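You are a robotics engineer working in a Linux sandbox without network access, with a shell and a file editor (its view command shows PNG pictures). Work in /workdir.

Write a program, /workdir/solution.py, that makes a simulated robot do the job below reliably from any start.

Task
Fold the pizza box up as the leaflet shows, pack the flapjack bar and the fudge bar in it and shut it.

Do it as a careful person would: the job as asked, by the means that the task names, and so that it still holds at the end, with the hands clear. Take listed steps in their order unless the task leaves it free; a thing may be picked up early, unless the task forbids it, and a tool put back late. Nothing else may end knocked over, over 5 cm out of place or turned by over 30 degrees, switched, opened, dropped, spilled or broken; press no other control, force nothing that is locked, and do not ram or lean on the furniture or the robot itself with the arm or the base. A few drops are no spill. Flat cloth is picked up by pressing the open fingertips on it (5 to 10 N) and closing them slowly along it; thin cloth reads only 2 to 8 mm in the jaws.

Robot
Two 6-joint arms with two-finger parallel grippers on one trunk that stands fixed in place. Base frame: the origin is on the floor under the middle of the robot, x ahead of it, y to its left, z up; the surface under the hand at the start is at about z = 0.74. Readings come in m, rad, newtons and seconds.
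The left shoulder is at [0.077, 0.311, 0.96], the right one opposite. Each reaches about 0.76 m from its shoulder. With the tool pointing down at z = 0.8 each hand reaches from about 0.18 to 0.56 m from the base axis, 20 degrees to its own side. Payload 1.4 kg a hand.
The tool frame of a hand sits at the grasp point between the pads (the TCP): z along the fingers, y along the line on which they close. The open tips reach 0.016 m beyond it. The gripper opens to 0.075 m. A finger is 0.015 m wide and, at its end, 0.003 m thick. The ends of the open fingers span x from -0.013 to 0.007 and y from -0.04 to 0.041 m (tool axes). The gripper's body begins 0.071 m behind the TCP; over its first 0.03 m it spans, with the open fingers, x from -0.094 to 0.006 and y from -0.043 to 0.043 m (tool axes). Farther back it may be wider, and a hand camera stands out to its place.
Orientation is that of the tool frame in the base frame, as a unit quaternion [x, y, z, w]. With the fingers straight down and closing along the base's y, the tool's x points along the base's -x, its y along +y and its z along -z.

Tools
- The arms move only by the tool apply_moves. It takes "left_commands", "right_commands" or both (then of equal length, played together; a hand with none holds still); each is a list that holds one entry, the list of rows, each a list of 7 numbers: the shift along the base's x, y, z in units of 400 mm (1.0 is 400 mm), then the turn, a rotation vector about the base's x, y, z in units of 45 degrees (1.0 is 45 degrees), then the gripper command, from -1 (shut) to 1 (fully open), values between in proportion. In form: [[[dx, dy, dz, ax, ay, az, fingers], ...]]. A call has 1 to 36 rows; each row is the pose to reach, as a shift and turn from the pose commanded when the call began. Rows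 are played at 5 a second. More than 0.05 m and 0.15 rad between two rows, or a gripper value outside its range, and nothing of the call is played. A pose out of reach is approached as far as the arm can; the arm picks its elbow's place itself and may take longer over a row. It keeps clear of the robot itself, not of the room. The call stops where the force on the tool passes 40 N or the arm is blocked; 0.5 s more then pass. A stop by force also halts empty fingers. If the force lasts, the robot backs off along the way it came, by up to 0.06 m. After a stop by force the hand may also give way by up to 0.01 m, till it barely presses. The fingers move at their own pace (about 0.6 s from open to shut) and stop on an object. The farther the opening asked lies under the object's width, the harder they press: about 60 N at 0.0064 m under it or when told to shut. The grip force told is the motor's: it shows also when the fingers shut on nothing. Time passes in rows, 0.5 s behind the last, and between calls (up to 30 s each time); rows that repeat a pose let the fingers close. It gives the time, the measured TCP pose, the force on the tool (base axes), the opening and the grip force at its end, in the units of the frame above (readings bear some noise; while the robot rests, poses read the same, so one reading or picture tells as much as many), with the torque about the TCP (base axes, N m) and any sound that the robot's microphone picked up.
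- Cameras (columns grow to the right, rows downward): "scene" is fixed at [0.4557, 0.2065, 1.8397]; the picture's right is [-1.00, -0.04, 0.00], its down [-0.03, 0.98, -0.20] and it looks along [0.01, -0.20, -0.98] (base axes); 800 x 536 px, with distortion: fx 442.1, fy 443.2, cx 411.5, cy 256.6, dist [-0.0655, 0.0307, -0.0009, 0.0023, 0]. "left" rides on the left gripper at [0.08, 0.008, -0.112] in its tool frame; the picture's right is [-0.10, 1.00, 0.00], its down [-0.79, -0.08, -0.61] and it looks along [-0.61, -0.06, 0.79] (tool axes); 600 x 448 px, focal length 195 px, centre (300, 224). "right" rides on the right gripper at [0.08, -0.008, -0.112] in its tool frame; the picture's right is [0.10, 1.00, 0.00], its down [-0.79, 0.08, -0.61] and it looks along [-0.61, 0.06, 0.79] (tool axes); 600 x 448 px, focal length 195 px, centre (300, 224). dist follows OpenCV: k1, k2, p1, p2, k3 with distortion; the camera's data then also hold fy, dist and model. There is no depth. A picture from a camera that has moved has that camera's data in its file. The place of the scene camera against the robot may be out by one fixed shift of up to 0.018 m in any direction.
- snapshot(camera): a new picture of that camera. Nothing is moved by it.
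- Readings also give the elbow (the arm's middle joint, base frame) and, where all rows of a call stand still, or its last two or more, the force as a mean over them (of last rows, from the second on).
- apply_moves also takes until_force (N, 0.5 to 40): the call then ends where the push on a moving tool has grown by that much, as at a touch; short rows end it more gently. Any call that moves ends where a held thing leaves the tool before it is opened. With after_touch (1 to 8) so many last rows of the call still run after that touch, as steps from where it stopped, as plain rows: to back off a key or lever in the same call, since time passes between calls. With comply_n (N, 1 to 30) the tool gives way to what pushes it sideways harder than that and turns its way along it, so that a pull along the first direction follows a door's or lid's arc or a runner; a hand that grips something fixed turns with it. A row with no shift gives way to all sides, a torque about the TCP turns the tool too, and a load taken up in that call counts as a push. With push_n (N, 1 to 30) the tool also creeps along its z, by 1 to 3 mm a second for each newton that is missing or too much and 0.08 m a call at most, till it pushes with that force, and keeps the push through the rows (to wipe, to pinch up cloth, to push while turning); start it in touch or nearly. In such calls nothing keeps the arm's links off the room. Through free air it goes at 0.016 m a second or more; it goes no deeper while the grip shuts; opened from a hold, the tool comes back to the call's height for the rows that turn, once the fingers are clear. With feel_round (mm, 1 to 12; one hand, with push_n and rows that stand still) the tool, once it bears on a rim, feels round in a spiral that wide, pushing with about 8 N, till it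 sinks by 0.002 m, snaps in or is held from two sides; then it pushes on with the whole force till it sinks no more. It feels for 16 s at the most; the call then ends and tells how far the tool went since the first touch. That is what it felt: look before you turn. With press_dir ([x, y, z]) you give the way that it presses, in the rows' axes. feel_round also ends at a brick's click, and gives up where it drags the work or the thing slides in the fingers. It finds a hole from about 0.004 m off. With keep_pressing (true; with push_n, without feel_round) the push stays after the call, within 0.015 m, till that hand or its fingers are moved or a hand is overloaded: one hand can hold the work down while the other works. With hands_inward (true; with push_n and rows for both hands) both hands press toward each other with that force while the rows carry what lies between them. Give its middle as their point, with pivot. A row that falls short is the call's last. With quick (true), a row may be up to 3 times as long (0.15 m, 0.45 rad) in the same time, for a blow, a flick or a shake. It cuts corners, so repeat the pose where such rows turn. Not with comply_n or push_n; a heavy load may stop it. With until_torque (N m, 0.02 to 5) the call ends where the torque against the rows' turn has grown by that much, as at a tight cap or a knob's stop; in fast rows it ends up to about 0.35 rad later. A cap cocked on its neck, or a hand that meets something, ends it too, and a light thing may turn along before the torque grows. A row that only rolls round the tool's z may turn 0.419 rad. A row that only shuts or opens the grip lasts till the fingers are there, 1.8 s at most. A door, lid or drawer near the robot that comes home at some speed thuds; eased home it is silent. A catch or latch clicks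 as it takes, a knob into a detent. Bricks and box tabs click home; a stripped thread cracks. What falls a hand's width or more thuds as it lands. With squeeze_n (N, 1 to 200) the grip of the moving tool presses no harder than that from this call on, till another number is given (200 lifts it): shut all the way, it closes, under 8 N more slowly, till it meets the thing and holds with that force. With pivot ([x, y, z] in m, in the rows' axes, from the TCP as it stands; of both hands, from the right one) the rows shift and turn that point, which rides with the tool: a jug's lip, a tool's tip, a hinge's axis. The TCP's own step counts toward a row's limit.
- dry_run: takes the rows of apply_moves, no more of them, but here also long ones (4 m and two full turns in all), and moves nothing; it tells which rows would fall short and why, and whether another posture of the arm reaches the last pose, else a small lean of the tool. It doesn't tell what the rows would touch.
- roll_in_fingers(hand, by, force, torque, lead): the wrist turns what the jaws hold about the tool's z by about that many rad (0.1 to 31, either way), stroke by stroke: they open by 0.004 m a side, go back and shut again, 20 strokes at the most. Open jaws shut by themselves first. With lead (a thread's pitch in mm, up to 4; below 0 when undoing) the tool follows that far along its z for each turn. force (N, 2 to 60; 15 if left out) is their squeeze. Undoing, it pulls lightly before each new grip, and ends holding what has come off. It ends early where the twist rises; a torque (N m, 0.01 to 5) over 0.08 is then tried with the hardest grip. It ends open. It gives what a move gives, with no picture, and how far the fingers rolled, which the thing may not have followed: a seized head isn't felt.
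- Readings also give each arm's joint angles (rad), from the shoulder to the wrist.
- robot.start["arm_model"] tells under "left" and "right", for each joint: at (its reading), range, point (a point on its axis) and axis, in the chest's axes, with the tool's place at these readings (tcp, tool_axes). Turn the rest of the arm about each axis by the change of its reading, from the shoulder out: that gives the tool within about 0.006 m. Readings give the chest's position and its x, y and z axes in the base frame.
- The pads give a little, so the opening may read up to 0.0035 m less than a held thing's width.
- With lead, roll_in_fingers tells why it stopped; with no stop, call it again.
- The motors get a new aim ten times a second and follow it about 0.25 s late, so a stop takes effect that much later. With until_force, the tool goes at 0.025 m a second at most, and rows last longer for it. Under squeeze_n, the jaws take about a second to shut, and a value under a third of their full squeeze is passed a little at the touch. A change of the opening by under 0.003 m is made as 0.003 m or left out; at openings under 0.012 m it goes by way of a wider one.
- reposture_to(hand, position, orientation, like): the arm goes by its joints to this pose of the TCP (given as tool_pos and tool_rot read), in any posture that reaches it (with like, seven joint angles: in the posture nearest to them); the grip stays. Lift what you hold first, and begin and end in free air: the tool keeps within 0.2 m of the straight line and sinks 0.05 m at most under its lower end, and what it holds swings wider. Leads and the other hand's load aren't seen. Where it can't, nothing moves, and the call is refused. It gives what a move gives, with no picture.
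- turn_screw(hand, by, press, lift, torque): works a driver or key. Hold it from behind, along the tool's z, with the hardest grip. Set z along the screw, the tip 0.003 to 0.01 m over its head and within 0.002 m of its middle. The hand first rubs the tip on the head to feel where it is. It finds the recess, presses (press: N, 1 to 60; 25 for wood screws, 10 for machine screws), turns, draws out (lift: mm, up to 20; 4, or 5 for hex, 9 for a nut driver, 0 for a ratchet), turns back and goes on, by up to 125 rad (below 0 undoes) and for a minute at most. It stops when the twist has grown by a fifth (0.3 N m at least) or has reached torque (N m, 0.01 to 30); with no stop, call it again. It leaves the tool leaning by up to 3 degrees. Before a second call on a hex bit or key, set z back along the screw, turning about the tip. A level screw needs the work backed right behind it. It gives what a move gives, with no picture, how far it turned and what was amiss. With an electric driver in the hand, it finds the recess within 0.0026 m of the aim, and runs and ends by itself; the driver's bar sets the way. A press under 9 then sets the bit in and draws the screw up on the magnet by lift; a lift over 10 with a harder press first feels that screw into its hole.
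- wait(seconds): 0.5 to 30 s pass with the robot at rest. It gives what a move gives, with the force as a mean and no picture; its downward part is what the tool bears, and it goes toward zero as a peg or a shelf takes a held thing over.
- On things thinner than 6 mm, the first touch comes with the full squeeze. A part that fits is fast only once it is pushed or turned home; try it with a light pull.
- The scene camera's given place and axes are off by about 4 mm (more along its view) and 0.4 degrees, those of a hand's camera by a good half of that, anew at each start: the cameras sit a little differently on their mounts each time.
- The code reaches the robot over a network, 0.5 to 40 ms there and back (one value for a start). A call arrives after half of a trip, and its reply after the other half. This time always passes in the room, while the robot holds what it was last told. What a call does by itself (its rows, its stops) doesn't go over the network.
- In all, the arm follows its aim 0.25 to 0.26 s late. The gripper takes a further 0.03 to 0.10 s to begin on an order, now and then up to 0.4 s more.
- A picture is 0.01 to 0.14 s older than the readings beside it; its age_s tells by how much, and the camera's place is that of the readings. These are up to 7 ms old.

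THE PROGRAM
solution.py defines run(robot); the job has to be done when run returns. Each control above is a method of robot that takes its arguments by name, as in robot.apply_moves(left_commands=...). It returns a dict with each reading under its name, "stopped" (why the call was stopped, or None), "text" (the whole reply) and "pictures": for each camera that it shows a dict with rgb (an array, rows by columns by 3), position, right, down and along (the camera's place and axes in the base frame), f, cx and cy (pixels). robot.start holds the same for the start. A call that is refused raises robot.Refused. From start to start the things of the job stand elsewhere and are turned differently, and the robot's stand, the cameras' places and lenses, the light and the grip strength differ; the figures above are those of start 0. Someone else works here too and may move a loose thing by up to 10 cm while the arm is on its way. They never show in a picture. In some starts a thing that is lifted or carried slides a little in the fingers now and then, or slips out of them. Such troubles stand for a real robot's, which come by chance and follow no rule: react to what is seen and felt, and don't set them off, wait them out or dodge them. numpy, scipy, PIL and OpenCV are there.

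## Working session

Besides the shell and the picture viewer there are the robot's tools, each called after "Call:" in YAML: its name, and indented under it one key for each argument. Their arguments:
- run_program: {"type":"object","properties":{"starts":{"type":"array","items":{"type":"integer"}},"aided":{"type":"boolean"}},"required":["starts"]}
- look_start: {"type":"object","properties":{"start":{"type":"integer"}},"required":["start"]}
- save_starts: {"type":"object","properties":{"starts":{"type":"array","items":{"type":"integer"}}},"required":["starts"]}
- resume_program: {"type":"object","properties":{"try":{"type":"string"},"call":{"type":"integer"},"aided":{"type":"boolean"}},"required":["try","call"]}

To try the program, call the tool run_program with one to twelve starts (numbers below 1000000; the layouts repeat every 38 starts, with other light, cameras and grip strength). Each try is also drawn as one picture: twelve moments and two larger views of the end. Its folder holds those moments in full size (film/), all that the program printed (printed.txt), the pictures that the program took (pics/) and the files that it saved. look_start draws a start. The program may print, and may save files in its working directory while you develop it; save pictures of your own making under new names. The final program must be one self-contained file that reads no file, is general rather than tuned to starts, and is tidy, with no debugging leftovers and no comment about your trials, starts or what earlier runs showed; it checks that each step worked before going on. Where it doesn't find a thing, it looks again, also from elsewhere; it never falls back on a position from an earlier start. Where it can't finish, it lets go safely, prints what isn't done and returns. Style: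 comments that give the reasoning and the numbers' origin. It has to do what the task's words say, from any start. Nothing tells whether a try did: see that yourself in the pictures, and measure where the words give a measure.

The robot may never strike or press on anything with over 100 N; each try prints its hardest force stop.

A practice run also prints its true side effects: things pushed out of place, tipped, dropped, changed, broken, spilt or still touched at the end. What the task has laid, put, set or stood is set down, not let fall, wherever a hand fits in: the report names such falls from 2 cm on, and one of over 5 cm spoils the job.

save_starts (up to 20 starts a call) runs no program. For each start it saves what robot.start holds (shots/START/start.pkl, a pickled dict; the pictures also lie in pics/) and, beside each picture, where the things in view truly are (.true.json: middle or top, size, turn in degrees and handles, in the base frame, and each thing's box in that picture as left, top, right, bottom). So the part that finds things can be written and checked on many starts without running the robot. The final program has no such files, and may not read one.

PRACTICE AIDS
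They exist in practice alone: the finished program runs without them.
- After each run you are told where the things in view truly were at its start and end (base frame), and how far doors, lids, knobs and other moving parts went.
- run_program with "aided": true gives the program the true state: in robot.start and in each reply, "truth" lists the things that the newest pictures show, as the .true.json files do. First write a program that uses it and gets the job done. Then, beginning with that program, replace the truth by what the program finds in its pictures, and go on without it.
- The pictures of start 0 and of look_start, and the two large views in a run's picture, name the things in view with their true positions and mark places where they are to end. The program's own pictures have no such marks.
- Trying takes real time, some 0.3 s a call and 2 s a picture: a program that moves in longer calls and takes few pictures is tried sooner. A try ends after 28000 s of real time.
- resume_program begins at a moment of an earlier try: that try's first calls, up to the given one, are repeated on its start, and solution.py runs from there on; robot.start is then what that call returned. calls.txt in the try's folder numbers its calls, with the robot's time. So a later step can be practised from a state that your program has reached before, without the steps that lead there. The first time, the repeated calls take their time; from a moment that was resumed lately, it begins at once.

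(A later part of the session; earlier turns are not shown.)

Call:
run_program:
  starts: [16,18,19,20,21,23,24,25,26,27,28,29]
  aided: true

```text
start 16: the program ran to its end; ended at 1472 s after 637 calls; force stops 3, the hardest at 46 N; side effects: none; picture: runs/083_start16/film.png
truly, at the start (base frame, m): pizza box middle [0.387, -0.144, 0.741], turned 158.0 degrees; flapjack bar middle [0.295, 0.195, 0.748], turned 30.0 degrees; pizza box inside top [0.386, -0.145, 0.743], turned 158.0 degrees; fudge bar middle [0.592, 0.143, 0.748], turned 103.0 degrees; pizza box right side middle [0.282, -0.102, 0.741], turned to 0.0 degrees (shut 90.0, open 0.0); pizza box right back ear middle [0.238, -0.211, 0.741], turned to 0.0 degrees (shut 90.0, open 0.0); pizza box right front ear middle [0.325, 0.007, 0.741], turned to -0.0 degrees (shut 90.0, open 0.0); pizza box back wall middle [0.343, -0.254, 0.741], turned to -0.0 degrees (shut 90.0, open 0.0); pizza box inner wall middle [0.452, 0.021, 0.741], turned to -0.0 degrees (shut 90.0, open 0.0); pizza box wall top middle [0.442, -0.006, 0.741], turned to -0.0 degrees (shut 90.0, open 0.0); pizza box front wall middle [0.43, -0.034, 0.741], turned to -0.0 degrees (shut 90.0, open 0.0); pizza box left side middle [0.492, -0.186, 0.741], turned to -0.0 degrees (shut 90.0, open 0.0); pizza box right lid wing middle [0.204, -0.324, 0.741], turned to 0.0 degrees (shut 90.0, open 0.0); pizza box left back ear middle [0.448, -0.295, 0.741], turned to 0.0 degrees (shut 90.0, open 0.0); pizza box lid middle [0.301, -0.359, 0.741], turned to 0.0 degrees (shut 90.0, open 0.0); pizza box left front ear middle [0.535, -0.077, 0.741], turned to -0.0 degrees (shut 90.0, open 0.0)
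truly, at the end (base frame, m): pizza box middle [0.439, -0.017, 0.741], turned 179.0 degrees; flapjack bar middle [0.477, -0.029, 0.751], turned -92.0 degrees; pizza box inside top [0.439, -0.018, 0.743], turned 179.0 degrees; fudge bar middle [0.406, -0.026, 0.751], turned 89.0 degrees; pizza box right back ear middle [0.38, -0.102, 0.768], turned to 91.5 degrees (shut 90.0, open 0.0); pizza box back wall middle [0.437, -0.109, 0.768], turned to 87.9 degrees (shut 90.0, open 0.0); pizza box wall top middle [0.441, 0.072, 0.795], turned to 87.8 degrees (shut 90.0, open 0.0); pizza box front wall middle [0.441, 0.075, 0.768], turned to 89.5 degrees (shut 90.0, open 0.0); pizza box inner wall middle [0.441, 0.068, 0.769], turned to 91.4 degrees (shut 90.0, open 0.0); pizza box right lid wing middle [0.357, -0.018, 0.771], turned to 90.1 degrees (shut 90.0, open 0.0); pizza box lid flap middle [0.441, 0.064, 0.768], turned to 86.3 degrees (shut 90.0, open 0.0); pizza box right side middle [0.352, -0.014, 0.768], turned to 89.7 degrees (shut 90.0, open 0.0); pizza box lid middle [0.439, -0.023, 0.792], turned to 93.6 degrees (shut 90.0, open 0.0)
truly, parts that move: pizza box right side turns from 90 (shut) to 0 (open) degrees: 0 at the start, 0 to 140.1 on the way, 89.7 at the end; pizza box right back ear turns from 90 (shut) to 0 (open) degrees: 0 at the start, -11.3 to 160.2 on the way, 91.5 at the end; pizza box right front ear turns from 90 (shut) to 0 (open) degrees: -0 at the start, -11.4 to 149.4 on the way, 89.6 at the end; pizza box back wall turns from 90 (shut) to 0 (open) degrees: -0 at the start, -1.1 to 90.5 on the way, 87.9 at the end; pizza box inner wall turns from 90 (shut) to 0 (open) degrees: -0 at the start, -0 to 122.2 on the way, 91.4 at the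 end; pizza box wall top turns from 90 (shut) to 0 (open) degrees: -0 at the start, -0.2 to 89.3 on the way, 87.8 at the end; pizza box front wall turns from 90 (shut) to 0 (open) degrees: -0 at the start, -0.7 to 90.8 on the way, 89.5 at the end; pizza box left side turns from 90 (shut) to 0 (open) degrees: -0 at the start, -0 to 140.7 on the way, 89.6 at the end
The box is folded, packed and shut.

start 18: the program ran to its end; ended at 1536 s after 649 calls; force stops 1, the hardest at 40 N; side effects: none; picture: runs/083_start18/film.png
truly, at the start (base frame, m): pizza box middle [0.367, -0.144, 0.741], turned 110.0 degrees; flapjack bar middle [0.492, 0.161, 0.748], turned -122.0 degrees; pizza box inside top [0.366, -0.145, 0.743], turned 110.0 degrees; fudge bar middle [0.583, 0.069, 0.748], turned -179.0 degrees; pizza box right back ear middle [0.218, -0.079, 0.741], turned to 0.0 degrees (shut 90.0, open 0.0); pizza box back wall middle [0.256, -0.185, 0.741], turned to -0.0 degrees (shut 90.0, open 0.0); pizza box right side middle [0.328, -0.038, 0.741], turned to 0.0 degrees (shut 90.0, open 0.0); pizza box right lid wing middle [0.111, -0.129, 0.741], turned to 0.0 degrees (shut 90.0, open 0.0); pizza box lid middle [0.15, -0.224, 0.741], turned to 0.0 degrees (shut 90.0, open 0.0); pizza box left back ear middle [0.296, -0.291, 0.741], turned to 0.0 degrees (shut 90.0, open 0.0); pizza box right front ear middle [0.438, 0.002, 0.741], turned to -0.0 degrees (shut 90.0, open 0.0); pizza box left side middle [0.406, -0.251, 0.741], turned to 0.0 degrees (shut 90.0, open 0.0); pizza box front wall middle [0.478, -0.104, 0.741], turned to -0.0 degrees (shut 90.0, open 0.0); pizza box left lid wing middle [0.182, -0.322, 0.741], turned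 to 0.0 degrees (shut 90.0, open 0.0); pizza box wall top middle [0.506, -0.093, 0.741], turned to -0.0 degrees (shut 90.0, open 0.0); pizza box inner wall middle [0.534, -0.083, 0.741], turned to -0.0 degrees (shut 90.0, open 0.0)
truly, at the end (base frame, m): pizza box middle [0.413, 0.026, 0.741], turned 171.0 degrees; flapjack bar middle [0.444, 0.016, 0.751], turned 80.0 degrees; pizza box inside top [0.413, 0.025, 0.743], turned 171.0 degrees; fudge bar middle [0.376, 0.028, 0.751], turned 82.0 degrees; pizza box wall top middle [0.427, 0.114, 0.795], turned to 79.7 degrees (shut 90.0, open 0.0); leaflet middle [0.597, -0.318, 0.873], turned -129.0 degrees; pizza box front wall middle [0.427, 0.117, 0.768], turned to 89.6 degrees (shut 90.0, open 0.0); pizza box inner wall middle [0.426, 0.11, 0.77], turned to 99.4 degrees (shut 90.0, open 0.0); pizza box lid flap middle [0.425, 0.106, 0.766], turned to 85.9 degrees (shut 90.0, open 0.0); pizza box right back ear middle [0.343, -0.052, 0.768], turned to 90.4 degrees (shut 90.0, open 0.0); pizza box right side middle [0.327, 0.04, 0.768], turned to 89.6 degrees (shut 90.0, open 0.0); pizza box back wall middle [0.399, -0.065, 0.768], turned to 88.2 degrees (shut 90.0, open 0.0); pizza box right lid wing middle [0.331, 0.035, 0.77], turned to 90.2 degrees (shut 90.0, open 0.0); pizza box lid middle [0.412, 0.02, 0.791], turned to 94.0 degrees (shut 90.0, open 0.0)
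truly, parts that move: pizza box right back ear turns from 90 (shut) to 0 (open) degrees: 0 at the start, -4.1 to 169.8 on the way, 90.4 at the end; pizza box back wall turns from 90 (shut) to 0 (open) degrees: -0 at the start, -0.6 to 90.5 on the way, 88.2 at the end; pizza box right side turns from 90 (shut) to 0 (open) degrees: 0 at the start, 0 to 136.6 on the way, 89.6 at the end; pizza box right lid wing turns from 90 (shut) to 0 (open) degrees: 0 at the start, 0 to 153.3 on the way, 90.2 at the end; pizza box lid turns from 90 (shut) to 0 (open) degrees: 0 at the start, -1.7 to 94 on the way, 94 at the end; pizza box left back ear turns from 90 (shut) to 0 (open) degrees: 0 at the start, -11.9 to 169.6 on the way, 90.4 at the end; pizza box right front ear turns from 90 (shut) to 0 (open) degrees: -0 at the start, -4.1 to 147.3 on the way, 89.6 at the end; pizza box left side turns from 90 (shut) to 0 (open) degrees: 0 at the start, 0 to 141.7 on the way, 89.6 at the end
The box is folded, packed and shut.

start 19: the program ran to its end; ended at 1285 s after 512 calls; force stops 0; side effects: none; picture: runs/083_start19/film.png
truly, at the start (base frame, m): pizza box middle [0.361, -0.073, 0.741], turned 127.0 degrees; flapjack bar middle [0.603, 0.25, 0.748], turned -25.0 degrees; pizza box inside top [0.36, -0.074, 0.743], turned 127.0 degrees; fudge bar middle [0.697, 0.121, 0.748], turned 144.0 degrees; pizza box right back ear middle [0.199, -0.053, 0.741], turned to 0.0 degrees (shut 90.0, open 0.0); pizza box back wall middle [0.266, -0.144, 0.741], turned to -0.0 degrees (shut 90.0, open 0.0); pizza box right side middle [0.293, 0.017, 0.741], turned to 0.0 degrees (shut 90.0, open 0.0); pizza box lid middle [0.175, -0.211, 0.741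], turned to 0.0 degrees (shut 90.0, open 0.0); pizza box right lid wing middle [0.111, -0.131, 0.741], turned to 0.0 degrees (shut 90.0, open 0.0); pizza box left back ear middle [0.334, -0.234, 0.741], turned to 0.0 degrees (shut 90.0, open 0.0); pizza box left side middle [0.429, -0.164, 0.741], turned to 0.0 degrees (shut 90.0, open 0.0); pizza box right front ear middle [0.388, 0.087, 0.741], turned to -0.0 degrees (shut 90.0, open 0.0); pizza box front wall middle [0.456, -0.003, 0.741], turned to -0.0 degrees (shut 90.0, open 0.0); pizza box wall top middle [0.48, 0.015, 0.741], turned to -0.0 degrees (shut 90.0, open 0.0); pizza box left lid wing middle [0.234, -0.296, 0.741], turned to 0.0 degrees (shut 90.0, open 0.0); pizza box left front ear middle [0.523, -0.094, 0.741], turned to -0.0 degrees (shut 90.0, open 0.0)
truly, at the end (base frame, m): pizza box middle [0.428, 0.089, 0.741], turned 165.0 degrees; pizza box wall top middle [0.452, 0.174, 0.795], turned to 78.0 degrees (shut 90.0, open 0.0); pizza box front wall middle [0.453, 0.178, 0.768], turned to 89.6 degrees (shut 90.0, open 0.0); pizza box inner wall middle [0.451, 0.171, 0.77], turned to 101.0 degrees (shut 90.0, open 0.0); pizza box right side middle [0.344, 0.112, 0.768], turned to 89.6 degrees (shut 90.0, open 0.0); pizza box right lid wing middle [0.349, 0.107, 0.77], turned to 92.1 degrees (shut 90.0, open 0.0); leaflet middle [0.595, -0.294, 0.873], turned -142.0 degrees; pizza box lid middle [0.426, 0.082, 0.791], turned to 94.3 degrees (shut 90.0, open 0.0); pizza box left lid wing middle [0.506, 0.063, 0.77], turned to 88.5 degrees (shut 90.0, open 0.0); pizza box left side middle [0.512, 0.066, 0.768], turned to 89.6 degrees (shut 90.0, open 0.0)
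truly, parts that move: pizza box right back ear turns from 90 (shut) to 0 (open) degrees: 0 at the start, -10.9 to 163.5 on the way, 89.8 at the end; pizza box back wall turns from 90 (shut) to 0 (open) degrees: -0 at the start, -2.2 to 90.5 on the way, 87.9 at the end; pizza box right side turns from 90 (shut) to 0 (open) degrees: 0 at the start, 0 to 139.9 on the way, 89.6 at the end; pizza box lid turns from 90 (shut) to 0 (open) degrees: 0 at the start, -4.8 to 94.3 on the way, 94.3 at the end; pizza box right lid wing turns from 90 (shut) to 0 (open) degrees: 0 at the start, 0 to 156.8 on the way, 92.1 at the end; pizza box left back ear turns from 90 (shut) to 0 (open) degrees: 0 at the start, -14.2 to 167.5 on the way, 89.9 at the end; pizza box left side turns from 90 (shut) to 0 (open) degrees: 0 at the start, 0 to 141.5 on the way, 89.6 at the end; pizza box right front ear turns from 90 (shut) to 0 (open) degrees: -0 at the start, -10.9 to 145.4 on the way, 89.6 at the end
The box is folded, packed and shut.

start 20: the program ran to its end; ended at 1739 s after 691 calls; force stops 0; side effects: none; picture: runs/083_start20/film.png
truly, at the start (base frame, m): pizza box middle [0.354, -0.17, 0.741], turned 173.0 degrees; flapjack bar middle [0.369, 0.093, 0.748], turned 178.0 degrees; pizza box inside top [0.354, -0.172, 0.743], turned 173.0 degrees; fudge bar middle [0.511, 0.202, 0.748], turned 54.0 degrees; pizza box back wall middle [0.339, -0.287, 0.741], turned to -0.0 degrees (shut 90.0, open 0.0); pizza box right side middle [0.242, -0.156, 0.741], turned to 0.0 degrees (shut 90.0, open 0.0); pizza box right back ear middle [0.227, -0.272, 0.741], turned to 0.0 degrees (shut 90.0, open 0.0); pizza box left side middle [0.466, -0.184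, 0.741], turned to 0.0 degrees (shut 90.0, open 0.0); pizza box left back ear middle [0.451, -0.301, 0.741], turned to 0.0 degrees (shut 90.0, open 0.0); pizza box front wall middle [0.369, -0.053, 0.741], turned to -0.0 degrees (shut 90.0, open 0.0); pizza box lid middle [0.325, -0.399, 0.741], turned to 0.0 degrees (shut 90.0, open 0.0); pizza box right front ear middle [0.257, -0.039, 0.741], turned to -0.0 degrees (shut 90.0, open 0.0); pizza box wall top middle [0.373, -0.023, 0.741], turned to -0.0 degrees (shut 90.0, open 0.0); pizza box right lid wing middle [0.222, -0.39, 0.741], turned to 0.0 degrees (shut 90.0, open 0.0); pizza box left front ear middle [0.481, -0.068, 0.741], turned to -0.0 degrees (shut 90.0, open 0.0); pizza box left lid wing middle [0.426, -0.416, 0.741], turned to 0.0 degrees (shut 90.0, open 0.0)
truly, at the end (base frame, m): pizza box middle [0.511, 0.063, 0.741], turned 156.0 degrees; flapjack bar middle [0.488, 0.031, 0.751], turned 156.0 degrees; pizza box inside top [0.51, 0.061, 0.743], turned 156.0 degrees; fudge bar middle [0.51, 0.094, 0.751], turned -25.0 degrees; pizza box right lid wing middle [0.433, 0.091, 0.815], turned to 90.5 degrees (shut 90.0, open 0.0); pizza box right front ear middle [0.495, 0.167, 0.768], turned to 89.6 degrees (shut 90.0, open 0.0); pizza box lid flap middle [0.54, 0.128, 0.888], turned to -31.8 degrees (shut 90.0, open 0.0); pizza box right side middle [0.432, 0.098, 0.768], turned to 89.7 degrees (shut 90.0, open 0.0); pizza box wall top middle [0.547, 0.144, 0.795], turned to 81.7 degrees (shut 90.0, open 0.0); pizza box front wall middle [0.548, 0.147, 0.768], turned to 89.5 degrees (shut 90.0, open 0.0); pizza box inner wall middle [0.545, 0.14, 0.769], turned to 97.4 degrees (shut 90.0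, open 0.0); pizza box lid middle [0.503, 0.046, 0.832], turned to 69.5 degrees (shut 90.0, open 0.0)
truly, parts that move: pizza box back wall turns from 90 (shut) to 0 (open) degrees: -0 at the start, -0.6 to 90.5 on the way, 84.8 at the end; pizza box right side turns from 90 (shut) to 0 (open) degrees: 0 at the start, 0 to 139.6 on the way, 89.7 at the end; pizza box right back ear turns from 90 (shut) to 0 (open) degrees: 0 at the start, -10.3 to 166.7 on the way, 89.3 at the end; pizza box left side turns from 90 (shut) to 0 (open) degrees: 0 at the start, 0 to 139.1 on the way, 89.7 at the end; pizza box left back ear turns from 90 (shut) to 0 (open) degrees: 0 at the start, -9.2 to 165.6 on the way, 89.3 at the end; pizza box front wall turns from 90 (shut) to 0 (open) degrees: -0 at the start, -0.4 to 92.5 on the way, 89.5 at the end; pizza box lid turns from 90 (shut) to 0 (open) degrees: 0 at the start, -4.6 to 94.8 on the way, 69.5 at the end; pizza box right front ear turns from 90 (shut) to 0 (open) degrees: -0 at the start, -10.4 to 149.6 on the way, 89.6 at the end
Not done: shut the lid, and what follows it.

start 21: the program ran to its end; ended at 1354 s after 559 calls; force stops 0; side effects: none; picture: runs/083_start21/film.png
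truly, at the start (base frame, m): pizza box middle [0.404, -0.072, 0.741], turned 124.0 degrees; flapjack bar middle [0.61, 0.226, 0.748], turned -43.0 degrees; pizza box inside top [0.403, -0.073, 0.743], turned 124.0 degrees; fudge bar middle [0.703, 0.018, 0.748], turned -155.0 degrees; pizza box back wall middle [0.306, -0.138, 0.741], turned to -0.0 degrees (shut 90.0, open 0.0); pizza box right back ear middle [0.244, -0.044, 0.741], turned to 0.0 degrees (shut 90.0, open 0.0); pizza box right side middle [0.341, 0.022, 0.741], turned to 0.0 degrees (shut 90.0, open 0.0); pizza box left back ear middle [0.37, -0.232, 0.741], turned to 0.0 degrees (shut 90.0, open 0.0); pizza box lid middle [0.212, -0.202, 0.741], turned to 0.0 degrees (shut 90.0, open 0.0); pizza box left side middle [0.468, -0.166, 0.741], turned to 0.0 degrees (shut 90.0, open 0.0); pizza box right lid wing middle [0.152, -0.118, 0.741], turned to 0.0 degrees (shut 90.0, open 0.0); pizza box left lid wing middle [0.267, -0.289, 0.741], turned to 0.0 degrees (shut 90.0, open 0.0); pizza box front wall middle [0.502, -0.006, 0.741], turned to -0.0 degrees (shut 90.0, open 0.0); pizza box right front ear middle [0.439, 0.087, 0.741], turned to -0.0 degrees (shut 90.0, open 0.0); pizza box wall top middle [0.527, 0.01, 0.741], turned to -0.0 degrees (shut 90.0, open 0.0); pizza box left front ear middle [0.565, -0.1, 0.741], turned to -0.0 degrees (shut 90.0, open 0.0)
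truly, at the end (base frame, m): pizza box middle [0.437, 0.004, 0.741], turned 177.0 degrees; flapjack bar middle [0.435, -0.03, 0.751], turned -3.0 degrees; pizza box inside top [0.437, 0.002, 0.743], turned 177.0 degrees; fudge bar middle [0.546, -0.063, 0.748], turned -93.0 degrees; pizza box lid flap middle [0.423, -0.287, 0.87], turned to 62.0 degrees (shut 90.0, open 0.0); pizza box right lid wing middle [0.344, -0.2, 0.828], turned to 85.6 degrees (shut 90.0, open 0.0); pizza box lid middle [0.427, -0.211, 0.808], turned to -1.1 degrees (shut 90.0, open 0.0); pizza box left lid wing middle [0.511, -0.208, 0.827], turned to 84.6 degrees (shut 90.0, open 0.0); pizza box right back ear middle [0.375, -0.082, 0.769], turned to 90.0 degrees (shut 90.0, open 0.0); pizza box wall top middle [0.441, 0.092, 0.795], turned to 81.1 degrees (shut 90.0, open 0.0); pizza box back wall middle [0.432, -0.111, 0.754], turned to 28.9 degrees (shut 90.0, open 0.0); pizza box front wall middle [0.441, 0.095, 0.768], turned to 89.5 degrees (shut 90.0, open 0.0); pizza box inner wall middle [0.441, 0.088, 0.769], turned to 98.0 degrees (shut 90.0, open 0.0); leaflet middle [0.661, -0.369, 0.873], turned -140.0 degrees; pizza box left back ear middle [0.49, -0.086, 0.769], turned to 91.4 degrees (shut 90.0, open 0.0); pizza box right side middle [0.35, 0.008, 0.768], turned to 88.8 degrees (shut 90.0, open 0.0)
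truly, parts that move: pizza box back wall turns from 90 (shut) to 0 (open) degrees: -0 at the start, -1.9 to 79.5 on the way, 28.9 at the end; pizza box right back ear turns from 90 (shut) to 0 (open) degrees: 0 at the start, -4.6 to 162 on the way, 90 at the end; pizza box right side turns from 90 (shut) to 0 (open) degrees: 0 at the start, 0 to 136.9 on the way, 88.8 at the end; pizza box left back ear turns from 90 (shut) to 0 (open) degrees: 0 at the start, -11.1 to 162.4 on the way, 91.4 at the end; pizza box lid turns from 90 (shut) to 0 (open) degrees: 0 at the start, -1.1 to 6.6 on the way, -1.1 at the end; pizza box left side turns from 90 (shut) to 0 (open) degrees: 0 at the start, 0 to 140.1 on the way, 88.8 at the end; pizza box right lid wing turns from 90 (shut) to 0 (open) degrees: 0 at the start, 0 to 146.2 on the way, 85.6 at the end; pizza box left lid wing turns from 90 (shut) to 0 (open) degrees: 0 at the start, 0 to 150.6 on the way, 84.6 at the end
Not done: pack the fudge, and what follows it.

start 23: the program ran to its end; ended at 1418 s after 626 calls; force stops 1, the hardest at 40 N; side effects: none; picture: runs/083_start23/film.png
truly, at the start (base frame, m): pizza box middle [0.352, -0.19, 0.741], turned 118.0 degrees; flapjack bar middle [0.534, 0.136, 0.748], turned -25.0 degrees; pizza box inside top [0.35, -0.19, 0.743], turned 118.0 degrees; fudge bar middle [0.595, -0.025, 0.748], turned 1.0 degrees; pizza box left side middle [0.404, -0.29, 0.741], turned to 0.0 degrees (shut 90.0, open 0.0); pizza box left back ear middle [0.3, -0.344, 0.741], turned to 0.0 degrees (shut 90.0, open 0.0); pizza box back wall middle [0.247, -0.244, 0.741], turned to -0.0 degrees (shut 90.0, open 0.0); pizza box left front ear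 middle [0.508, -0.235, 0.741], turned to -0.0 degrees (shut 90.0, open 0.0); pizza box front wall middle [0.457, -0.135, 0.741], turned to -0.0 degrees (shut 90.0, open 0.0); leaflet middle [0.619, -0.365, 0.873], turned -129.0 degrees; pizza box left lid wing middle [0.191, -0.389, 0.741], turned to 0.0 degrees (shut 90.0, open 0.0); pizza box wall top middle [0.483, -0.121, 0.741], turned to -0.0 degrees (shut 90.0, open 0.0); pizza box right side middle [0.299, -0.089, 0.741], turned to 0.0 degrees (shut 90.0, open 0.0); pizza box lid middle [0.147, -0.297, 0.741], turned to 0.0 degrees (shut 90.0, open 0.0); pizza box right back ear middle [0.195, -0.144, 0.741], turned to 0.0 degrees (shut 90.0, open 0.0); pizza box inner wall middle [0.509, -0.107, 0.741], turned to -0.0 degrees (shut 90.0, open 0.0)
truly, at the end (base frame, m): pizza box middle [0.426, 0.028, 0.741], turned 179.0 degrees; flapjack bar middle [0.424, -0.008, 0.751], turned 0.0 degrees; fudge bar middle [0.433, 0.063, 0.751], turned -1.0 degrees; pizza box wall top middle [0.428, 0.116, 0.795], turned to 80.0 degrees (shut 90.0, open 0.0); pizza box front wall middle [0.428, 0.12, 0.768], turned to 89.6 degrees (shut 90.0, open 0.0); pizza box inner wall middle [0.428, 0.112, 0.77], turned to 99.1 degrees (shut 90.0, open 0.0); pizza box lid flap middle [0.428, 0.108, 0.771], turned to 87.3 degrees (shut 90.0, open 0.0); leaflet middle [0.623, -0.369, 0.873], turned -128.0 degrees; pizza box right back ear middle [0.366, -0.058, 0.768], turned to 92.9 degrees (shut 90.0, open 0.0); pizza box back wall middle [0.424, -0.065, 0.768], turned to 88.0 degrees (shut 90.0, open 0.0); pizza box right side middle [0.339, 0.03, 0.768], turned to 89.7 degrees (shut 90.0, open 0.0); pizza box right lid wing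 middle [0.344, 0.026, 0.773], turned to 90.3 degrees (shut 90.0, open 0.0); pizza box lid middle [0.426, 0.021, 0.794], turned to 92.6 degrees (shut 90.0, open 0.0)
truly, parts that move: pizza box left side turns from 90 (shut) to 0 (open) degrees: 0 at the start, 0 to 143.9 on the way, 89.7 at the end; pizza box left back ear turns from 90 (shut) to 0 (open) degrees: 0 at the start, -20.9 to 170.4 on the way, 92.1 at the end; pizza box back wall turns from 90 (shut) to 0 (open) degrees: -0 at the start, -1 to 90.6 on the way, 88 at the end; pizza box left front ear turns from 90 (shut) to 0 (open) degrees: -0 at the start, -21 to 145.8 on the way, 89.6 at the end; pizza box front wall turns from 90 (shut) to 0 (open) degrees: -0 at the start, -0 to 96.4 on the way, 89.6 at the end; pizza box left lid wing turns from 90 (shut) to 0 (open) degrees: 0 at the start, 0 to 151.6 on the way, 89.3 at the end; pizza box wall top turns from 90 (shut) to 0 (open) degrees: -0 at the start, -0 to 81.6 on the way, 80 at the end; pizza box right side turns from 90 (shut) to 0 (open) degrees: 0 at the start, 0 to 140.8 on the way, 89.7 at the end
The box is folded, packed and shut.

start 24: the program ran to its end; ended at 1581 s after 682 calls; force stops 1, the hardest at 40 N; side effects: none; picture: runs/083_start24/film.png
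truly, at the start (base frame, m): pizza box middle [0.28, -0.162, 0.741], turned 105.0 degrees; flapjack bar middle [0.496, 0.137, 0.748], turned 18.0 degrees; pizza box inside top [0.278, -0.162, 0.743], turned 105.0 degrees; fudge bar middle [0.64, -0.006, 0.748], turned -104.0 degrees; pizza box left side middle [0.309, -0.271, 0.741], turned to -0.0 degrees (shut 90.0, open 0.0); pizza box front wall middle [0.395, -0.132, 0.741], turned to -0.0 degrees (shut 90.0, open 0.0); pizza box left front ear middle [0.422, -0.241, 0.741], turned to -0.0 degrees (shut 90.0, open 0.0); pizza box wall top middle [0.423, -0.124, 0.741], turned to -0.0 degrees (shut 90.0, open 0.0); pizza box inner wall middle [0.452, -0.117, 0.741], turned to -0.0 degrees (shut 90.0, open 0.0); pizza box right side middle [0.252, -0.052, 0.741], turned to 0.0 degrees (shut 90.0, open 0.0); pizza box right front ear middle [0.365, -0.023, 0.741], turned to -0.0 degrees (shut 90.0, open 0.0); pizza box back wall middle [0.166, -0.192, 0.741], turned to -0.0 degrees (shut 90.0, open 0.0); pizza box left back ear middle [0.195, -0.301, 0.741], turned to 0.0 degrees (shut 90.0, open 0.0); pizza box right back ear middle [0.138, -0.082, 0.741], turned to 0.0 degrees (shut 90.0, open 0.0); pizza box lid middle [0.056, -0.22, 0.741], turned to 0.0 degrees (shut 90.0, open 0.0); pizza box left lid wing middle [0.079, -0.32, 0.741], turned to 0.0 degrees (shut 90.0, open 0.0)
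truly, at the end (base frame, m): pizza box middle [0.435, 0.015, 0.741], turned 176.0 degrees; flapjack bar middle [0.43, -0.019, 0.751], turned -3.0 degrees; pizza box inside top [0.435, 0.014, 0.743], turned 176.0 degrees; fudge bar middle [0.438, 0.042, 0.751], turned 177.0 degrees; pizza box wall top middle [0.441, 0.104, 0.795], turned to 80.3 degrees (shut 90.0, open 0.0); pizza box front wall middle [0.441, 0.107, 0.768], turned to 89.6 degrees (shut 90.0, open 0.0); pizza box right back ear middle [0.372, -0.069, 0.768], turned to 89.6 degrees (shut 90.0, open 0.0); pizza box inner wall middle [0.44, 0.1, 0.77], turned to 98.8 degrees (shut 90.0, open 0.0); pizza box lid flap middle [0.44, 0.096, 0.766], turned to 87.7 degrees (shut 90.0, open 0.0); pizza box back wall middle [0.429, -0.076, 0.768], turned to 89.7 degrees (shut 90.0, open 0.0); pizza box right side middle [0.348, 0.021, 0.768], turned to 89.5 degrees (shut 90.0, open 0.0); pizza box right lid wing middle [0.353, 0.018, 0.77], turned to 89.5 degrees (shut 90.0, open 0.0); leaflet middle [0.673, -0.375, 0.873], turned -134.0 degrees
truly, parts that move: pizza box left side turns from 90 (shut) to 0 (open) degrees: -0 at the start, -0 to 142.3 on the way, 89.7 at the end; pizza box front wall turns from 90 (shut) to 0 (open) degrees: -0 at the start, -0.1 to 92.6 on the way, 89.6 at the end; pizza box left front ear turns from 90 (shut) to 0 (open) degrees: -0 at the start, -12.9 to 143.7 on the way, 89.6 at the end; pizza box wall top turns from 90 (shut) to 0 (open) degrees: -0 at the start, -0 to 80.7 on the way, 80.3 at the end; pizza box inner wall turns from 90 (shut) to 0 (open) degrees: -0 at the start, -0.1 to 122.4 on the way, 98.8 at the end; pizza box right side turns from 90 (shut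) to 0 (open) degrees: 0 at the start, 0 to 140.3 on the way, 89.5 at the end; pizza box right front ear turns from 90 (shut) to 0 (open) degrees: -0 at the start, -8.7 to 153.2 on the way, 89.6 at the end; pizza box back wall turns from 90 (shut) to 0 (open) degrees: -0 at the start, -2.3 to 90.5 on the way, 89.7 at the end
The box is folded, packed and shut.

start 25: the program ran to its end; ended at 1401 s after 620 calls; force stops 3, the hardest at 40 N; side effects: none; picture: runs/083_start25/film.png
truly, at the start (base frame, m): pizza box middle [0.379, -0.199, 0.741], turned 129.0 degrees; flapjack bar middle [0.485, 0.147, 0.748], turned 31.0 degrees; pizza box inside top [0.377, -0.2, 0.743], turned 129.0 degrees; fudge bar middle [0.565, 0.117, 0.748], turned -134.0 degrees; pizza box back wall middle [0.287, -0.274, 0.741], turned to -0.0 degrees (shut 90.0, open 0.0); pizza box right side middle [0.307, -0.111, 0.741], turned to 0.0 degrees (shut 90.0, open 0.0); pizza box right back ear middle [0.216, -0.186, 0.741], turned to 0.0 degrees (shut 90.0, open 0.0); pizza box left side middle [0.45, -0.287, 0.741], turned to 0.0 degrees (shut 90.0, open 0.0); pizza box left back ear middle [0.359, -0.361, 0.741], turned to 0.0 degrees (shut 90.0, open 0.0); pizza box lid middle [0.2, -0.345, 0.741], turned to 0.0 degrees (shut 90.0, open 0.0); pizza box front wall middle [0.47, -0.124, 0.741], turned to -0.0 degrees (shut 90.0, open 0.0); pizza box right lid wing middle [0.132, -0.268, 0.741], turned to 0.0 degrees (shut 90.0, open 0.0); pizza box right front ear middle [0.398, -0.037, 0.741], turned to -0.0 degrees (shut 90.0, open 0.0); pizza box wall top middle [0.493, -0.105, 0.741], turned to -0.0 degrees (shut 90.0, open 0.0); pizza box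 left lid wing middle [0.262, -0.427, 0.741], turned to 0.0 degrees (shut 90.0, open 0.0); pizza box left front ear middle [0.541, -0.212, 0.741], turned to -0.0 degrees (shut 90.0, open 0.0)
truly, at the end (base frame, m): pizza box middle [0.44, 0.019, 0.741], turned 179.0 degrees; flapjack bar middle [0.44, -0.019, 0.751], turned 0.0 degrees; pizza box inside top [0.44, 0.018, 0.743], turned 179.0 degrees; fudge bar middle [0.442, 0.049, 0.751], turned 178.0 degrees; pizza box wall top middle [0.441, 0.108, 0.795], turned to 78.8 degrees (shut 90.0, open 0.0); pizza box front wall middle [0.441, 0.111, 0.768], turned to 89.6 degrees (shut 90.0, open 0.0); pizza box inner wall middle [0.441, 0.104, 0.77], turned to 100.3 degrees (shut 90.0, open 0.0); pizza box lid flap middle [0.441, 0.1, 0.77], turned to 86.9 degrees (shut 90.0, open 0.0); pizza box right back ear middle [0.382, -0.067, 0.768], turned to 91.2 degrees (shut 90.0, open 0.0); leaflet middle [0.647, -0.406, 0.873], turned -132.0 degrees; pizza box back wall middle [0.439, -0.073, 0.768], turned to 87.9 degrees (shut 90.0, open 0.0); pizza box right side middle [0.354, 0.02, 0.768], turned to 89.6 degrees (shut 90.0, open 0.0); pizza box right lid wing middle [0.358, 0.017, 0.772], turned to 89.5 degrees (shut 90.0, open 0.0); pizza box lid middle [0.44, 0.013, 0.793], turned to 92.9 degrees (shut 90.0, open 0.0)
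truly, parts that move: pizza box back wall turns from 90 (shut) to 0 (open) degrees: -0 at the start, -1.6 to 90.6 on the way, 87.9 at the end; pizza box right side turns from 90 (shut) to 0 (open) degrees: 0 at the start, 0 to 140.3 on the way, 89.6 at the end; pizza box right back ear turns from 90 (shut) to 0 (open) degrees: 0 at the start, -11.8 to 159.8 on the way, 91.2 at the end; pizza box left side turns from 90 (shut) to 0 (open) degrees: 0 at the start, 0 to 141.6 on the way, 89.6 at the end; pizza box left back ear turns from 90 (shut) to 0 (open) degrees: 0 at the start, -11.5 to 166.6 on the way, 91.1 at the end; pizza box lid turns from 90 (shut) to 0 (open) degrees: 0 at the start, -6 to 93.5 on the way, 92.9 at the end; pizza box front wall turns from 90 (shut) to 0 (open) degrees: -0 at the start, -0.1 to 91.4 on the way, 89.6 at the end; pizza box right lid wing turns from 90 (shut) to 0 (open) degrees: 0 at the start, 0 to 156.6 on the way, 89.5 at the end
The box is folded, packed and shut.

start 26: the program ran to its end; ended at 1250 s after 535 calls; force stops 1, the hardest at 40 N; side effects: none; picture: runs/083_start26/film.png
truly, at the start (base frame, m): pizza box middle [0.404, -0.175, 0.741], turned 175.0 degrees; flapjack bar middle [0.431, 0.183, 0.748], turned 121.0 degrees; pizza box inside top [0.404, -0.176, 0.743], turned 175.0 degrees; fudge bar middle [0.575, 0.191, 0.748], turned 79.0 degrees; pizza box right side middle [0.292, -0.164, 0.741], turned to -0.0 degrees (shut 90.0, open 0.0); pizza box right front ear middle [0.303, -0.047, 0.741], turned to -0.0 degrees (shut 90.0, open 0.0); pizza box right back ear middle [0.281, -0.281, 0.741], turned to 0.0 degrees (shut 90.0, open 0.0); pizza box front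 wall middle [0.416, -0.057, 0.741], turned to -0.0 degrees (shut 90.0, open 0.0); pizza box wall top middle [0.419, -0.027, 0.741], turned to -0.0 degrees (shut 90.0, open 0.0); pizza box back wall middle [0.393, -0.292, 0.741], turned to -0.0 degrees (shut 90.0, open 0.0); pizza box inner wall middle [0.421, 0.002, 0.741], turned to -0.0 degrees (shut 90.0, open 0.0); pizza box left side middle [0.517, -0.185, 0.741], turned to 0.0 degrees (shut 90.0, open 0.0); pizza box left front ear middle [0.528, -0.068, 0.741], turned to -0.0 degrees (shut 90.0, open 0.0); pizza box right lid wing middle [0.28, -0.399, 0.741], turned to 0.0 degrees (shut 90.0, open 0.0); pizza box left back ear middle [0.506, -0.302, 0.741], turned to 0.0 degrees (shut 90.0, open 0.0); pizza box lid middle [0.382, -0.405, 0.741], turned to 0.0 degrees (shut 90.0, open 0.0)
truly, at the end (base frame, m): pizza box middle [0.443, 0.012, 0.741], turned 180.0 degrees; flapjack bar middle [0.407, 0.007, 0.751], turned 90.0 degrees; pizza box inside top [0.443, 0.01, 0.743], turned 180.0 degrees; fudge bar middle [0.476, 0.011, 0.751], turned 89.0 degrees; pizza box wall top middle [0.444, 0.1, 0.795], turned to 80.8 degrees (shut 90.0, open 0.0); pizza box right back ear middle [0.385, -0.075, 0.768], turned to 92.4 degrees (shut 90.0, open 0.0); pizza box front wall middle [0.444, 0.104, 0.768], turned to 89.5 degrees (shut 90.0, open 0.0); pizza box inner wall middle [0.444, 0.097, 0.769], turned to 98.4 degrees (shut 90.0, open 0.0); pizza box lid flap middle [0.444, 0.092, 0.766], turned to 86.4 degrees (shut 90.0, open 0.0); pizza box back wall middle [0.443, -0.08, 0.768], turned to 88.6 degrees (shut 90.0, open 0.0); pizza box right side middle [0.356, 0.013, 0.768], turned to 89.7 degrees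 (shut 90.0, open 0.0); pizza box right lid wing middle [0.361, 0.009, 0.77], turned to 88.9 degrees (shut 90.0, open 0.0)
truly, parts that move: pizza box right side turns from 90 (shut) to 0 (open) degrees: -0 at the start, -0 to 140.9 on the way, 89.7 at the end; pizza box right front ear turns from 90 (shut) to 0 (open) degrees: -0 at the start, -9.8 to 147.4 on the way, 89.6 at the end; pizza box right back ear turns from 90 (shut) to 0 (open) degrees: 0 at the start, -10 to 163.4 on the way, 92.4 at the end; pizza box front wall turns from 90 (shut) to 0 (open) degrees: -0 at the start, -1 to 92.2 on the way, 89.5 at the end; pizza box wall top turns from 90 (shut) to 0 (open) degrees: -0 at the start, -0 to 82.4 on the way, 80.8 at the end; pizza box back wall turns from 90 (shut) to 0 (open) degrees: -0 at the start, -0.8 to 90.5 on the way, 88.6 at the end; pizza box inner wall turns from 90 (shut) to 0 (open) degrees: -0 at the start, -0 to 122.5 on the way, 98.4 at the end; pizza box left side turns from 90 (shut) to 0 (open) degrees: 0 at the start, 0 to 139.9 on the way, 89.6 at the end
The box is folded, packed and shut.

start 27: the program ran to its end; ended at 1255 s after 530 calls; force stops 0; side effects: none; picture: runs/083_start27/film.png
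truly, at the start (base frame, m): pizza box middle [0.403, -0.056, 0.741], turned 145.0 degrees; flapjack bar middle [0.604, 0.123, 0.748], turned 158.0 degrees; pizza box inside top [0.402, -0.058, 0.743], turned 145.0 degrees; fudge bar middle [0.723, 0.187, 0.748], turned 107.0 degrees; pizza box back wall middle [0.334, -0.153, 0.741], turned to -0.0 degrees (shut 90.0, open 0.0); pizza box right back ear middle [0.243, -0.087, 0.741], turned to 0.0 degrees (shut 90.0, open 0.0); pizza box right front ear middle [0.378, 0.105, 0.741], turned to -0.0 degrees (shut 90.0, open 0.0); pizza box right side middle [0.31, 0.009, 0.741], turned to 0.0 degrees (shut 90.0, open 0.0); pizza box left back ear middle [0.427, -0.217, 0.741], turned to 0.0 degrees (shut 90.0, open 0.0); pizza box lid middle [0.269, -0.245, 0.741], turned to 0.0 degrees (shut 90.0, open 0.0); pizza box right lid wing middle [0.183, -0.189, 0.741], turned to 0.0 degrees (shut 90.0, open 0.0); pizza box left side middle [0.495, -0.122, 0.741], turned to 0.0 degrees (shut 90.0, open 0.0); pizza box inner wall middle [0.505, 0.089, 0.741], turned to -0.0 degrees (shut 90.0, open 0.0); pizza box wall top middle [0.488, 0.065, 0.741], turned to -0.0 degrees (shut 90.0, open 0.0); pizza box front wall middle [0.471, 0.04, 0.741], turned to -0.0 degrees (shut 90.0, open 0.0); pizza box left lid wing middle [0.351, -0.307, 0.741], turned to 0.0 degrees (shut 90.0, open 0.0)
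truly, at the end (base frame, m): pizza box middle [0.456, -0.026, 0.741], turned 180.0 degrees; flapjack bar middle [0.458, -0.067, 0.751], turned 179.0 degrees; fudge bar middle [0.456, 0.003, 0.751], turned -180.0 degrees; pizza box right back ear middle [0.399, -0.113, 0.768], turned to 91.5 degrees (shut 90.0, open 0.0); pizza box back wall middle [0.456, -0.118, 0.768], turned to 87.9 degrees (shut 90.0, open 0.0); pizza box wall top middle [0.456, 0.063, 0.795], turned to 81.6 degrees (shut 90.0, open 0.0); pizza box front wall middle [0.456, 0.066, 0.768], turned to 89.5 degrees (shut 90.0, open 0.0); pizza box right lid wing middle [0.375, -0.029, 0.773], turned to 91.3 degrees (shut 90.0, open 0.0); pizza box inner wall middle [0.456, 0.059, 0.769], turned to 97.5 degrees (shut 90.0, open 0.0); pizza box right side middle [0.37, -0.025, 0.768], turned to 89.7 degrees (shut 90.0, open 0.0); pizza box lid flap middle [0.456, 0.055, 0.771], turned to 87.2 degrees (shut 90.0, open 0.0); pizza box lid middle [0.456, -0.032, 0.794], turned to 92.7 degrees (shut 90.0, open 0.0)
truly, parts that move: pizza box back wall turns from 90 (shut) to 0 (open) degrees: -0 at the start, -0.9 to 90.6 on the way, 87.9 at the end; pizza box right back ear turns from 90 (shut) to 0 (open) degrees: 0 at the start, -6.2 to 161.9 on the way, 91.5 at the end; pizza box right front ear turns from 90 (shut) to 0 (open) degrees: -0 at the start, -6.2 to 153.2 on the way, 89.6 at the end; pizza box right side turns from 90 (shut) to 0 (open) degrees: 0 at the start, 0 to 137.6 on the way, 89.7 at the end; pizza box left back ear turns from 90 (shut) to 0 (open) degrees: 0 at the start, -12.8 to 170.5 on the way, 91.5 at the end; pizza box lid turns from 90 (shut) to 0 (open) degrees: 0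 at the start, -1.2 to 92.8 on the way, 92.7 at the end; pizza box right lid wing turns from 90 (shut) to 0 (open) degrees: 0 at the start, 0 to 154.9 on the way, 91.3 at the end; pizza box left side turns from 90 (shut) to 0 (open) degrees: 0 at the start, 0 to 140.8 on the way, 89.7 at the end
The box is folded, packed and shut.

start 28: the program ran to its end; ended at 2203 s after 957 calls; force stops 0; side effects: stall box on the floor; picture: runs/083_start28/film.png
truly, at the start (base frame, m): pizza box middle [0.397, -0.239, 0.741], turned 145.0 degrees; flapjack bar middle [0.535, 0.074, 0.748], turned 81.0 degrees; pizza box inside top [0.396, -0.24, 0.743], turned 145.0 degrees; fudge bar middle [0.677, -0.158, 0.748], turned 107.0 degrees; pizza box right back ear middle [0.237, -0.27, 0.741], turned to 0.0 degrees (shut 90.0, open 0.0); pizza box back wall middle [0.329, -0.336, 0.741], turned to -0.0 degrees (shut 90.0, open 0.0); pizza box right side middle [0.305, -0.174, 0.741], turned to 0.0 degrees (shut 90.0, open 0.0); pizza box right lid wing middle [0.178, -0.372, 0.741], turned to 0.0 degrees (shut 90.0, open 0.0); pizza box lid middle [0.264, -0.428, 0.741], turned to 0.0 degrees (shut 90.0, open 0.0); pizza box left back ear middle [0.422, -0.4, 0.741], turned to 0.0 degrees (shut 90.0, open 0.0); pizza box right front ear middle [0.372, -0.078, 0.741], turned to -0.0 degrees (shut 90.0, open 0.0); pizza box left side middle [0.49, -0.304, 0.741], turned to 0.0 degrees (shut 90.0, open 0.0); pizza box front wall middle [0.465, -0.142, 0.741], turned to -0.0 degrees (shut 90.0, open 0.0); pizza box left lid wing middle [0.346, -0.49, 0.741], turned to 0.0 degrees (shut 90.0, open 0.0); pizza box wall top middle [0.482, -0.118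, 0.741], turned to -0.0 degrees (shut 90.0, open 0.0); pizza box inner wall middle [0.499, -0.094, 0.741], turned to -0.0 degrees (shut 90.0, open 0.0)
truly, at the end (base frame, m): pizza box middle [0.5, 0.066, 0.088], turned -157.0 degrees; flapjack bar middle [0.412, 0.085, 0.011], turned 27.0 degrees; fudge bar middle [0.669, -0.219, 0.748], turned -140.0 degrees; leaflet middle [0.573, -0.528, 0.873], turned -135.0 degrees
truly, parts that move: pizza box right back ear turns from 90 (shut) to 0 (open) degrees: 0 at the start, -9.5 to 168.2 on the way, 97.6 at the end; pizza box back wall turns from 90 (shut) to 0 (open) degrees: -0 at the start, -1 to 78.4 on the way, 28.1 at the end; pizza box right side turns from 90 (shut) to 0 (open) degrees: 0 at the start, 0 to 140.6 on the way, 88.9 at the end; pizza box right lid wing turns from 90 (shut) to 0 (open) degrees: 0 at the start, 0 to 155.6 on the way, 89.9 at the end; pizza box lid turns from 90 (shut) to 0 (open) degrees: 0 at the start, -5.1 to 7.4 on the way, -1.1 at the end; pizza box left back ear turns from 90 (shut) to 0 (open) degrees: 0 at the start, -9.3 to 170.7 on the way, 97.8 at the end; pizza box right front ear turns from 90 (shut) to 0 (open) degrees: -0 at the start, -9.2 to 151.1 on the way, 89.6 at the end; pizza box left side turns from 90 (shut) to 0 (open) degrees: 0 at the start, 0 to 140.6 on the way, 88.9 at the end
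Not done: pack the fudge, and what follows it.

start 29: the program ran to its end; ended at 1343 s after 583 calls; force stops 3, the hardest at 40 N; side effects: none; picture: runs/083_start29/film.png
truly, at the start (base frame, m): pizza box middle [0.406, -0.162, 0.741], turned 153.0 degrees; flapjack bar middle [0.417, 0.118, 0.748], turned -122.0 degrees; pizza box inside top [0.405, -0.164, 0.743], turned 153.0 degrees; fudge bar middle [0.642, 0.001, 0.748], turned -149.0 degrees; pizza box back wall middle [0.352, -0.268, 0.741], turned to -0.0 degrees (shut 90.0, open 0.0); pizza box right back ear middle [0.252, -0.216, 0.741], turned to 0.0 degrees (shut 90.0, open 0.0); pizza box right side middle [0.305, -0.111, 0.741], turned to 0.0 degrees (shut 90.0, open 0.0); pizza box lid middle [0.301, -0.369, 0.741], turned to 0.0 degrees (shut 90.0, open 0.0); pizza box right lid wing middle [0.208, -0.325, 0.741], turned to 0.0 degrees (shut 90.0, open 0.0); pizza box left back ear middle [0.453, -0.318, 0.741], turned to 0.0 degrees (shut 90.0, open 0.0); pizza box left side middle [0.507, -0.214, 0.741], turned to 0.0 degrees (shut 90.0, open 0.0); pizza box left lid wing middle [0.391, -0.418, 0.741], turned to 0.0 degrees (shut 90.0, open 0.0); pizza box front wall middle [0.459, -0.057, 0.741], turned to -0.0 degrees (shut 90.0, open 0.0); pizza box lid flap middle [0.252, -0.465, 0.741], turned to 0.0 degrees (shut 90.0, open 0.0); pizza box right front ear middle [0.358, -0.007, 0.741], turned to -0.0 degrees (shut 90.0, open 0.0); leaflet middle [0.538, -0.464, 0.873], turned -132.0 degrees
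truly, at the end (base frame, m): pizza box middle [0.435, -0.004, 0.741], turned 172.0 degrees; flapjack bar middle [0.464, -0.012, 0.751], turned 82.0 degrees; pizza box inside top [0.435, -0.006, 0.743], turned 172.0 degrees; fudge bar middle [0.396, -0.006, 0.751], turned -98.0 degrees; leaflet middle [0.538, -0.464, 0.873], turned -132.0 degrees; pizza box right back ear middle [0.366, -0.083, 0.768], turned to 90.8 degrees (shut 90.0, open 0.0); pizza box back wall middle [0.422, -0.095, 0.768], turned to 88.5 degrees (shut 90.0, open 0.0); pizza box wall top middle [0.447, 0.084, 0.795], turned to 81.2 degrees (shut 90.0, open 0.0); pizza box front wall middle [0.448, 0.087, 0.768], turned to 89.5 degrees (shut 90.0, open 0.0); pizza box inner wall middle [0.447, 0.08, 0.769], turned to 98.0 degrees (shut 90.0, open 0.0); pizza box lid flap middle [0.446, 0.076, 0.766], turned to 86.3 degrees (shut 90.0, open 0.0); pizza box right side middle [0.349, 0.008, 0.768], turned to 89.6 degrees (shut 90.0, open 0.0); pizza box right lid wing middle [0.354, 0.003, 0.77], turned to 90.9 degrees (shut 90.0, open 0.0)
truly, parts that move: pizza box back wall turns from 90 (shut) to 0 (open) degrees: -0 at the start, -0.6 to 90.5 on the way, 88.5 at the end; pizza box right back ear turns from 90 (shut) to 0 (open) degrees: 0 at the start, -8 to 165.8 on the way, 90.8 at the end; pizza box right side turns from 90 (shut) to 0 (open) degrees: 0 at the start, 0 to 138.5 on the way, 89.6 at the end; pizza box lid turns from 90 (shut) to 0 (open) degrees: 0 at the start, -1.1 to 93.7 on the way, 93.7 at the end; pizza box right lid wing turns from 90 (shut) to 0 (open) degrees: 0 at the start, 0 to 154.9 on the way, 90.9 at the end; pizza box left back ear turns from 90 (shut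) to 0 (open) degrees: 0 at the start, -11.2 to 158.5 on the way, 90.8 at the end; pizza box left side turns from 90 (shut) to 0 (open) degrees: 0 at the start, 0 to 140.2 on the way, 89.6 at the end; pizza box left lid wing turns from 90 (shut) to 0 (open) degrees: 0 at the start, 0 to 152.7 on the way, 88.2 at the end
The box is folded, packed and shut.
```

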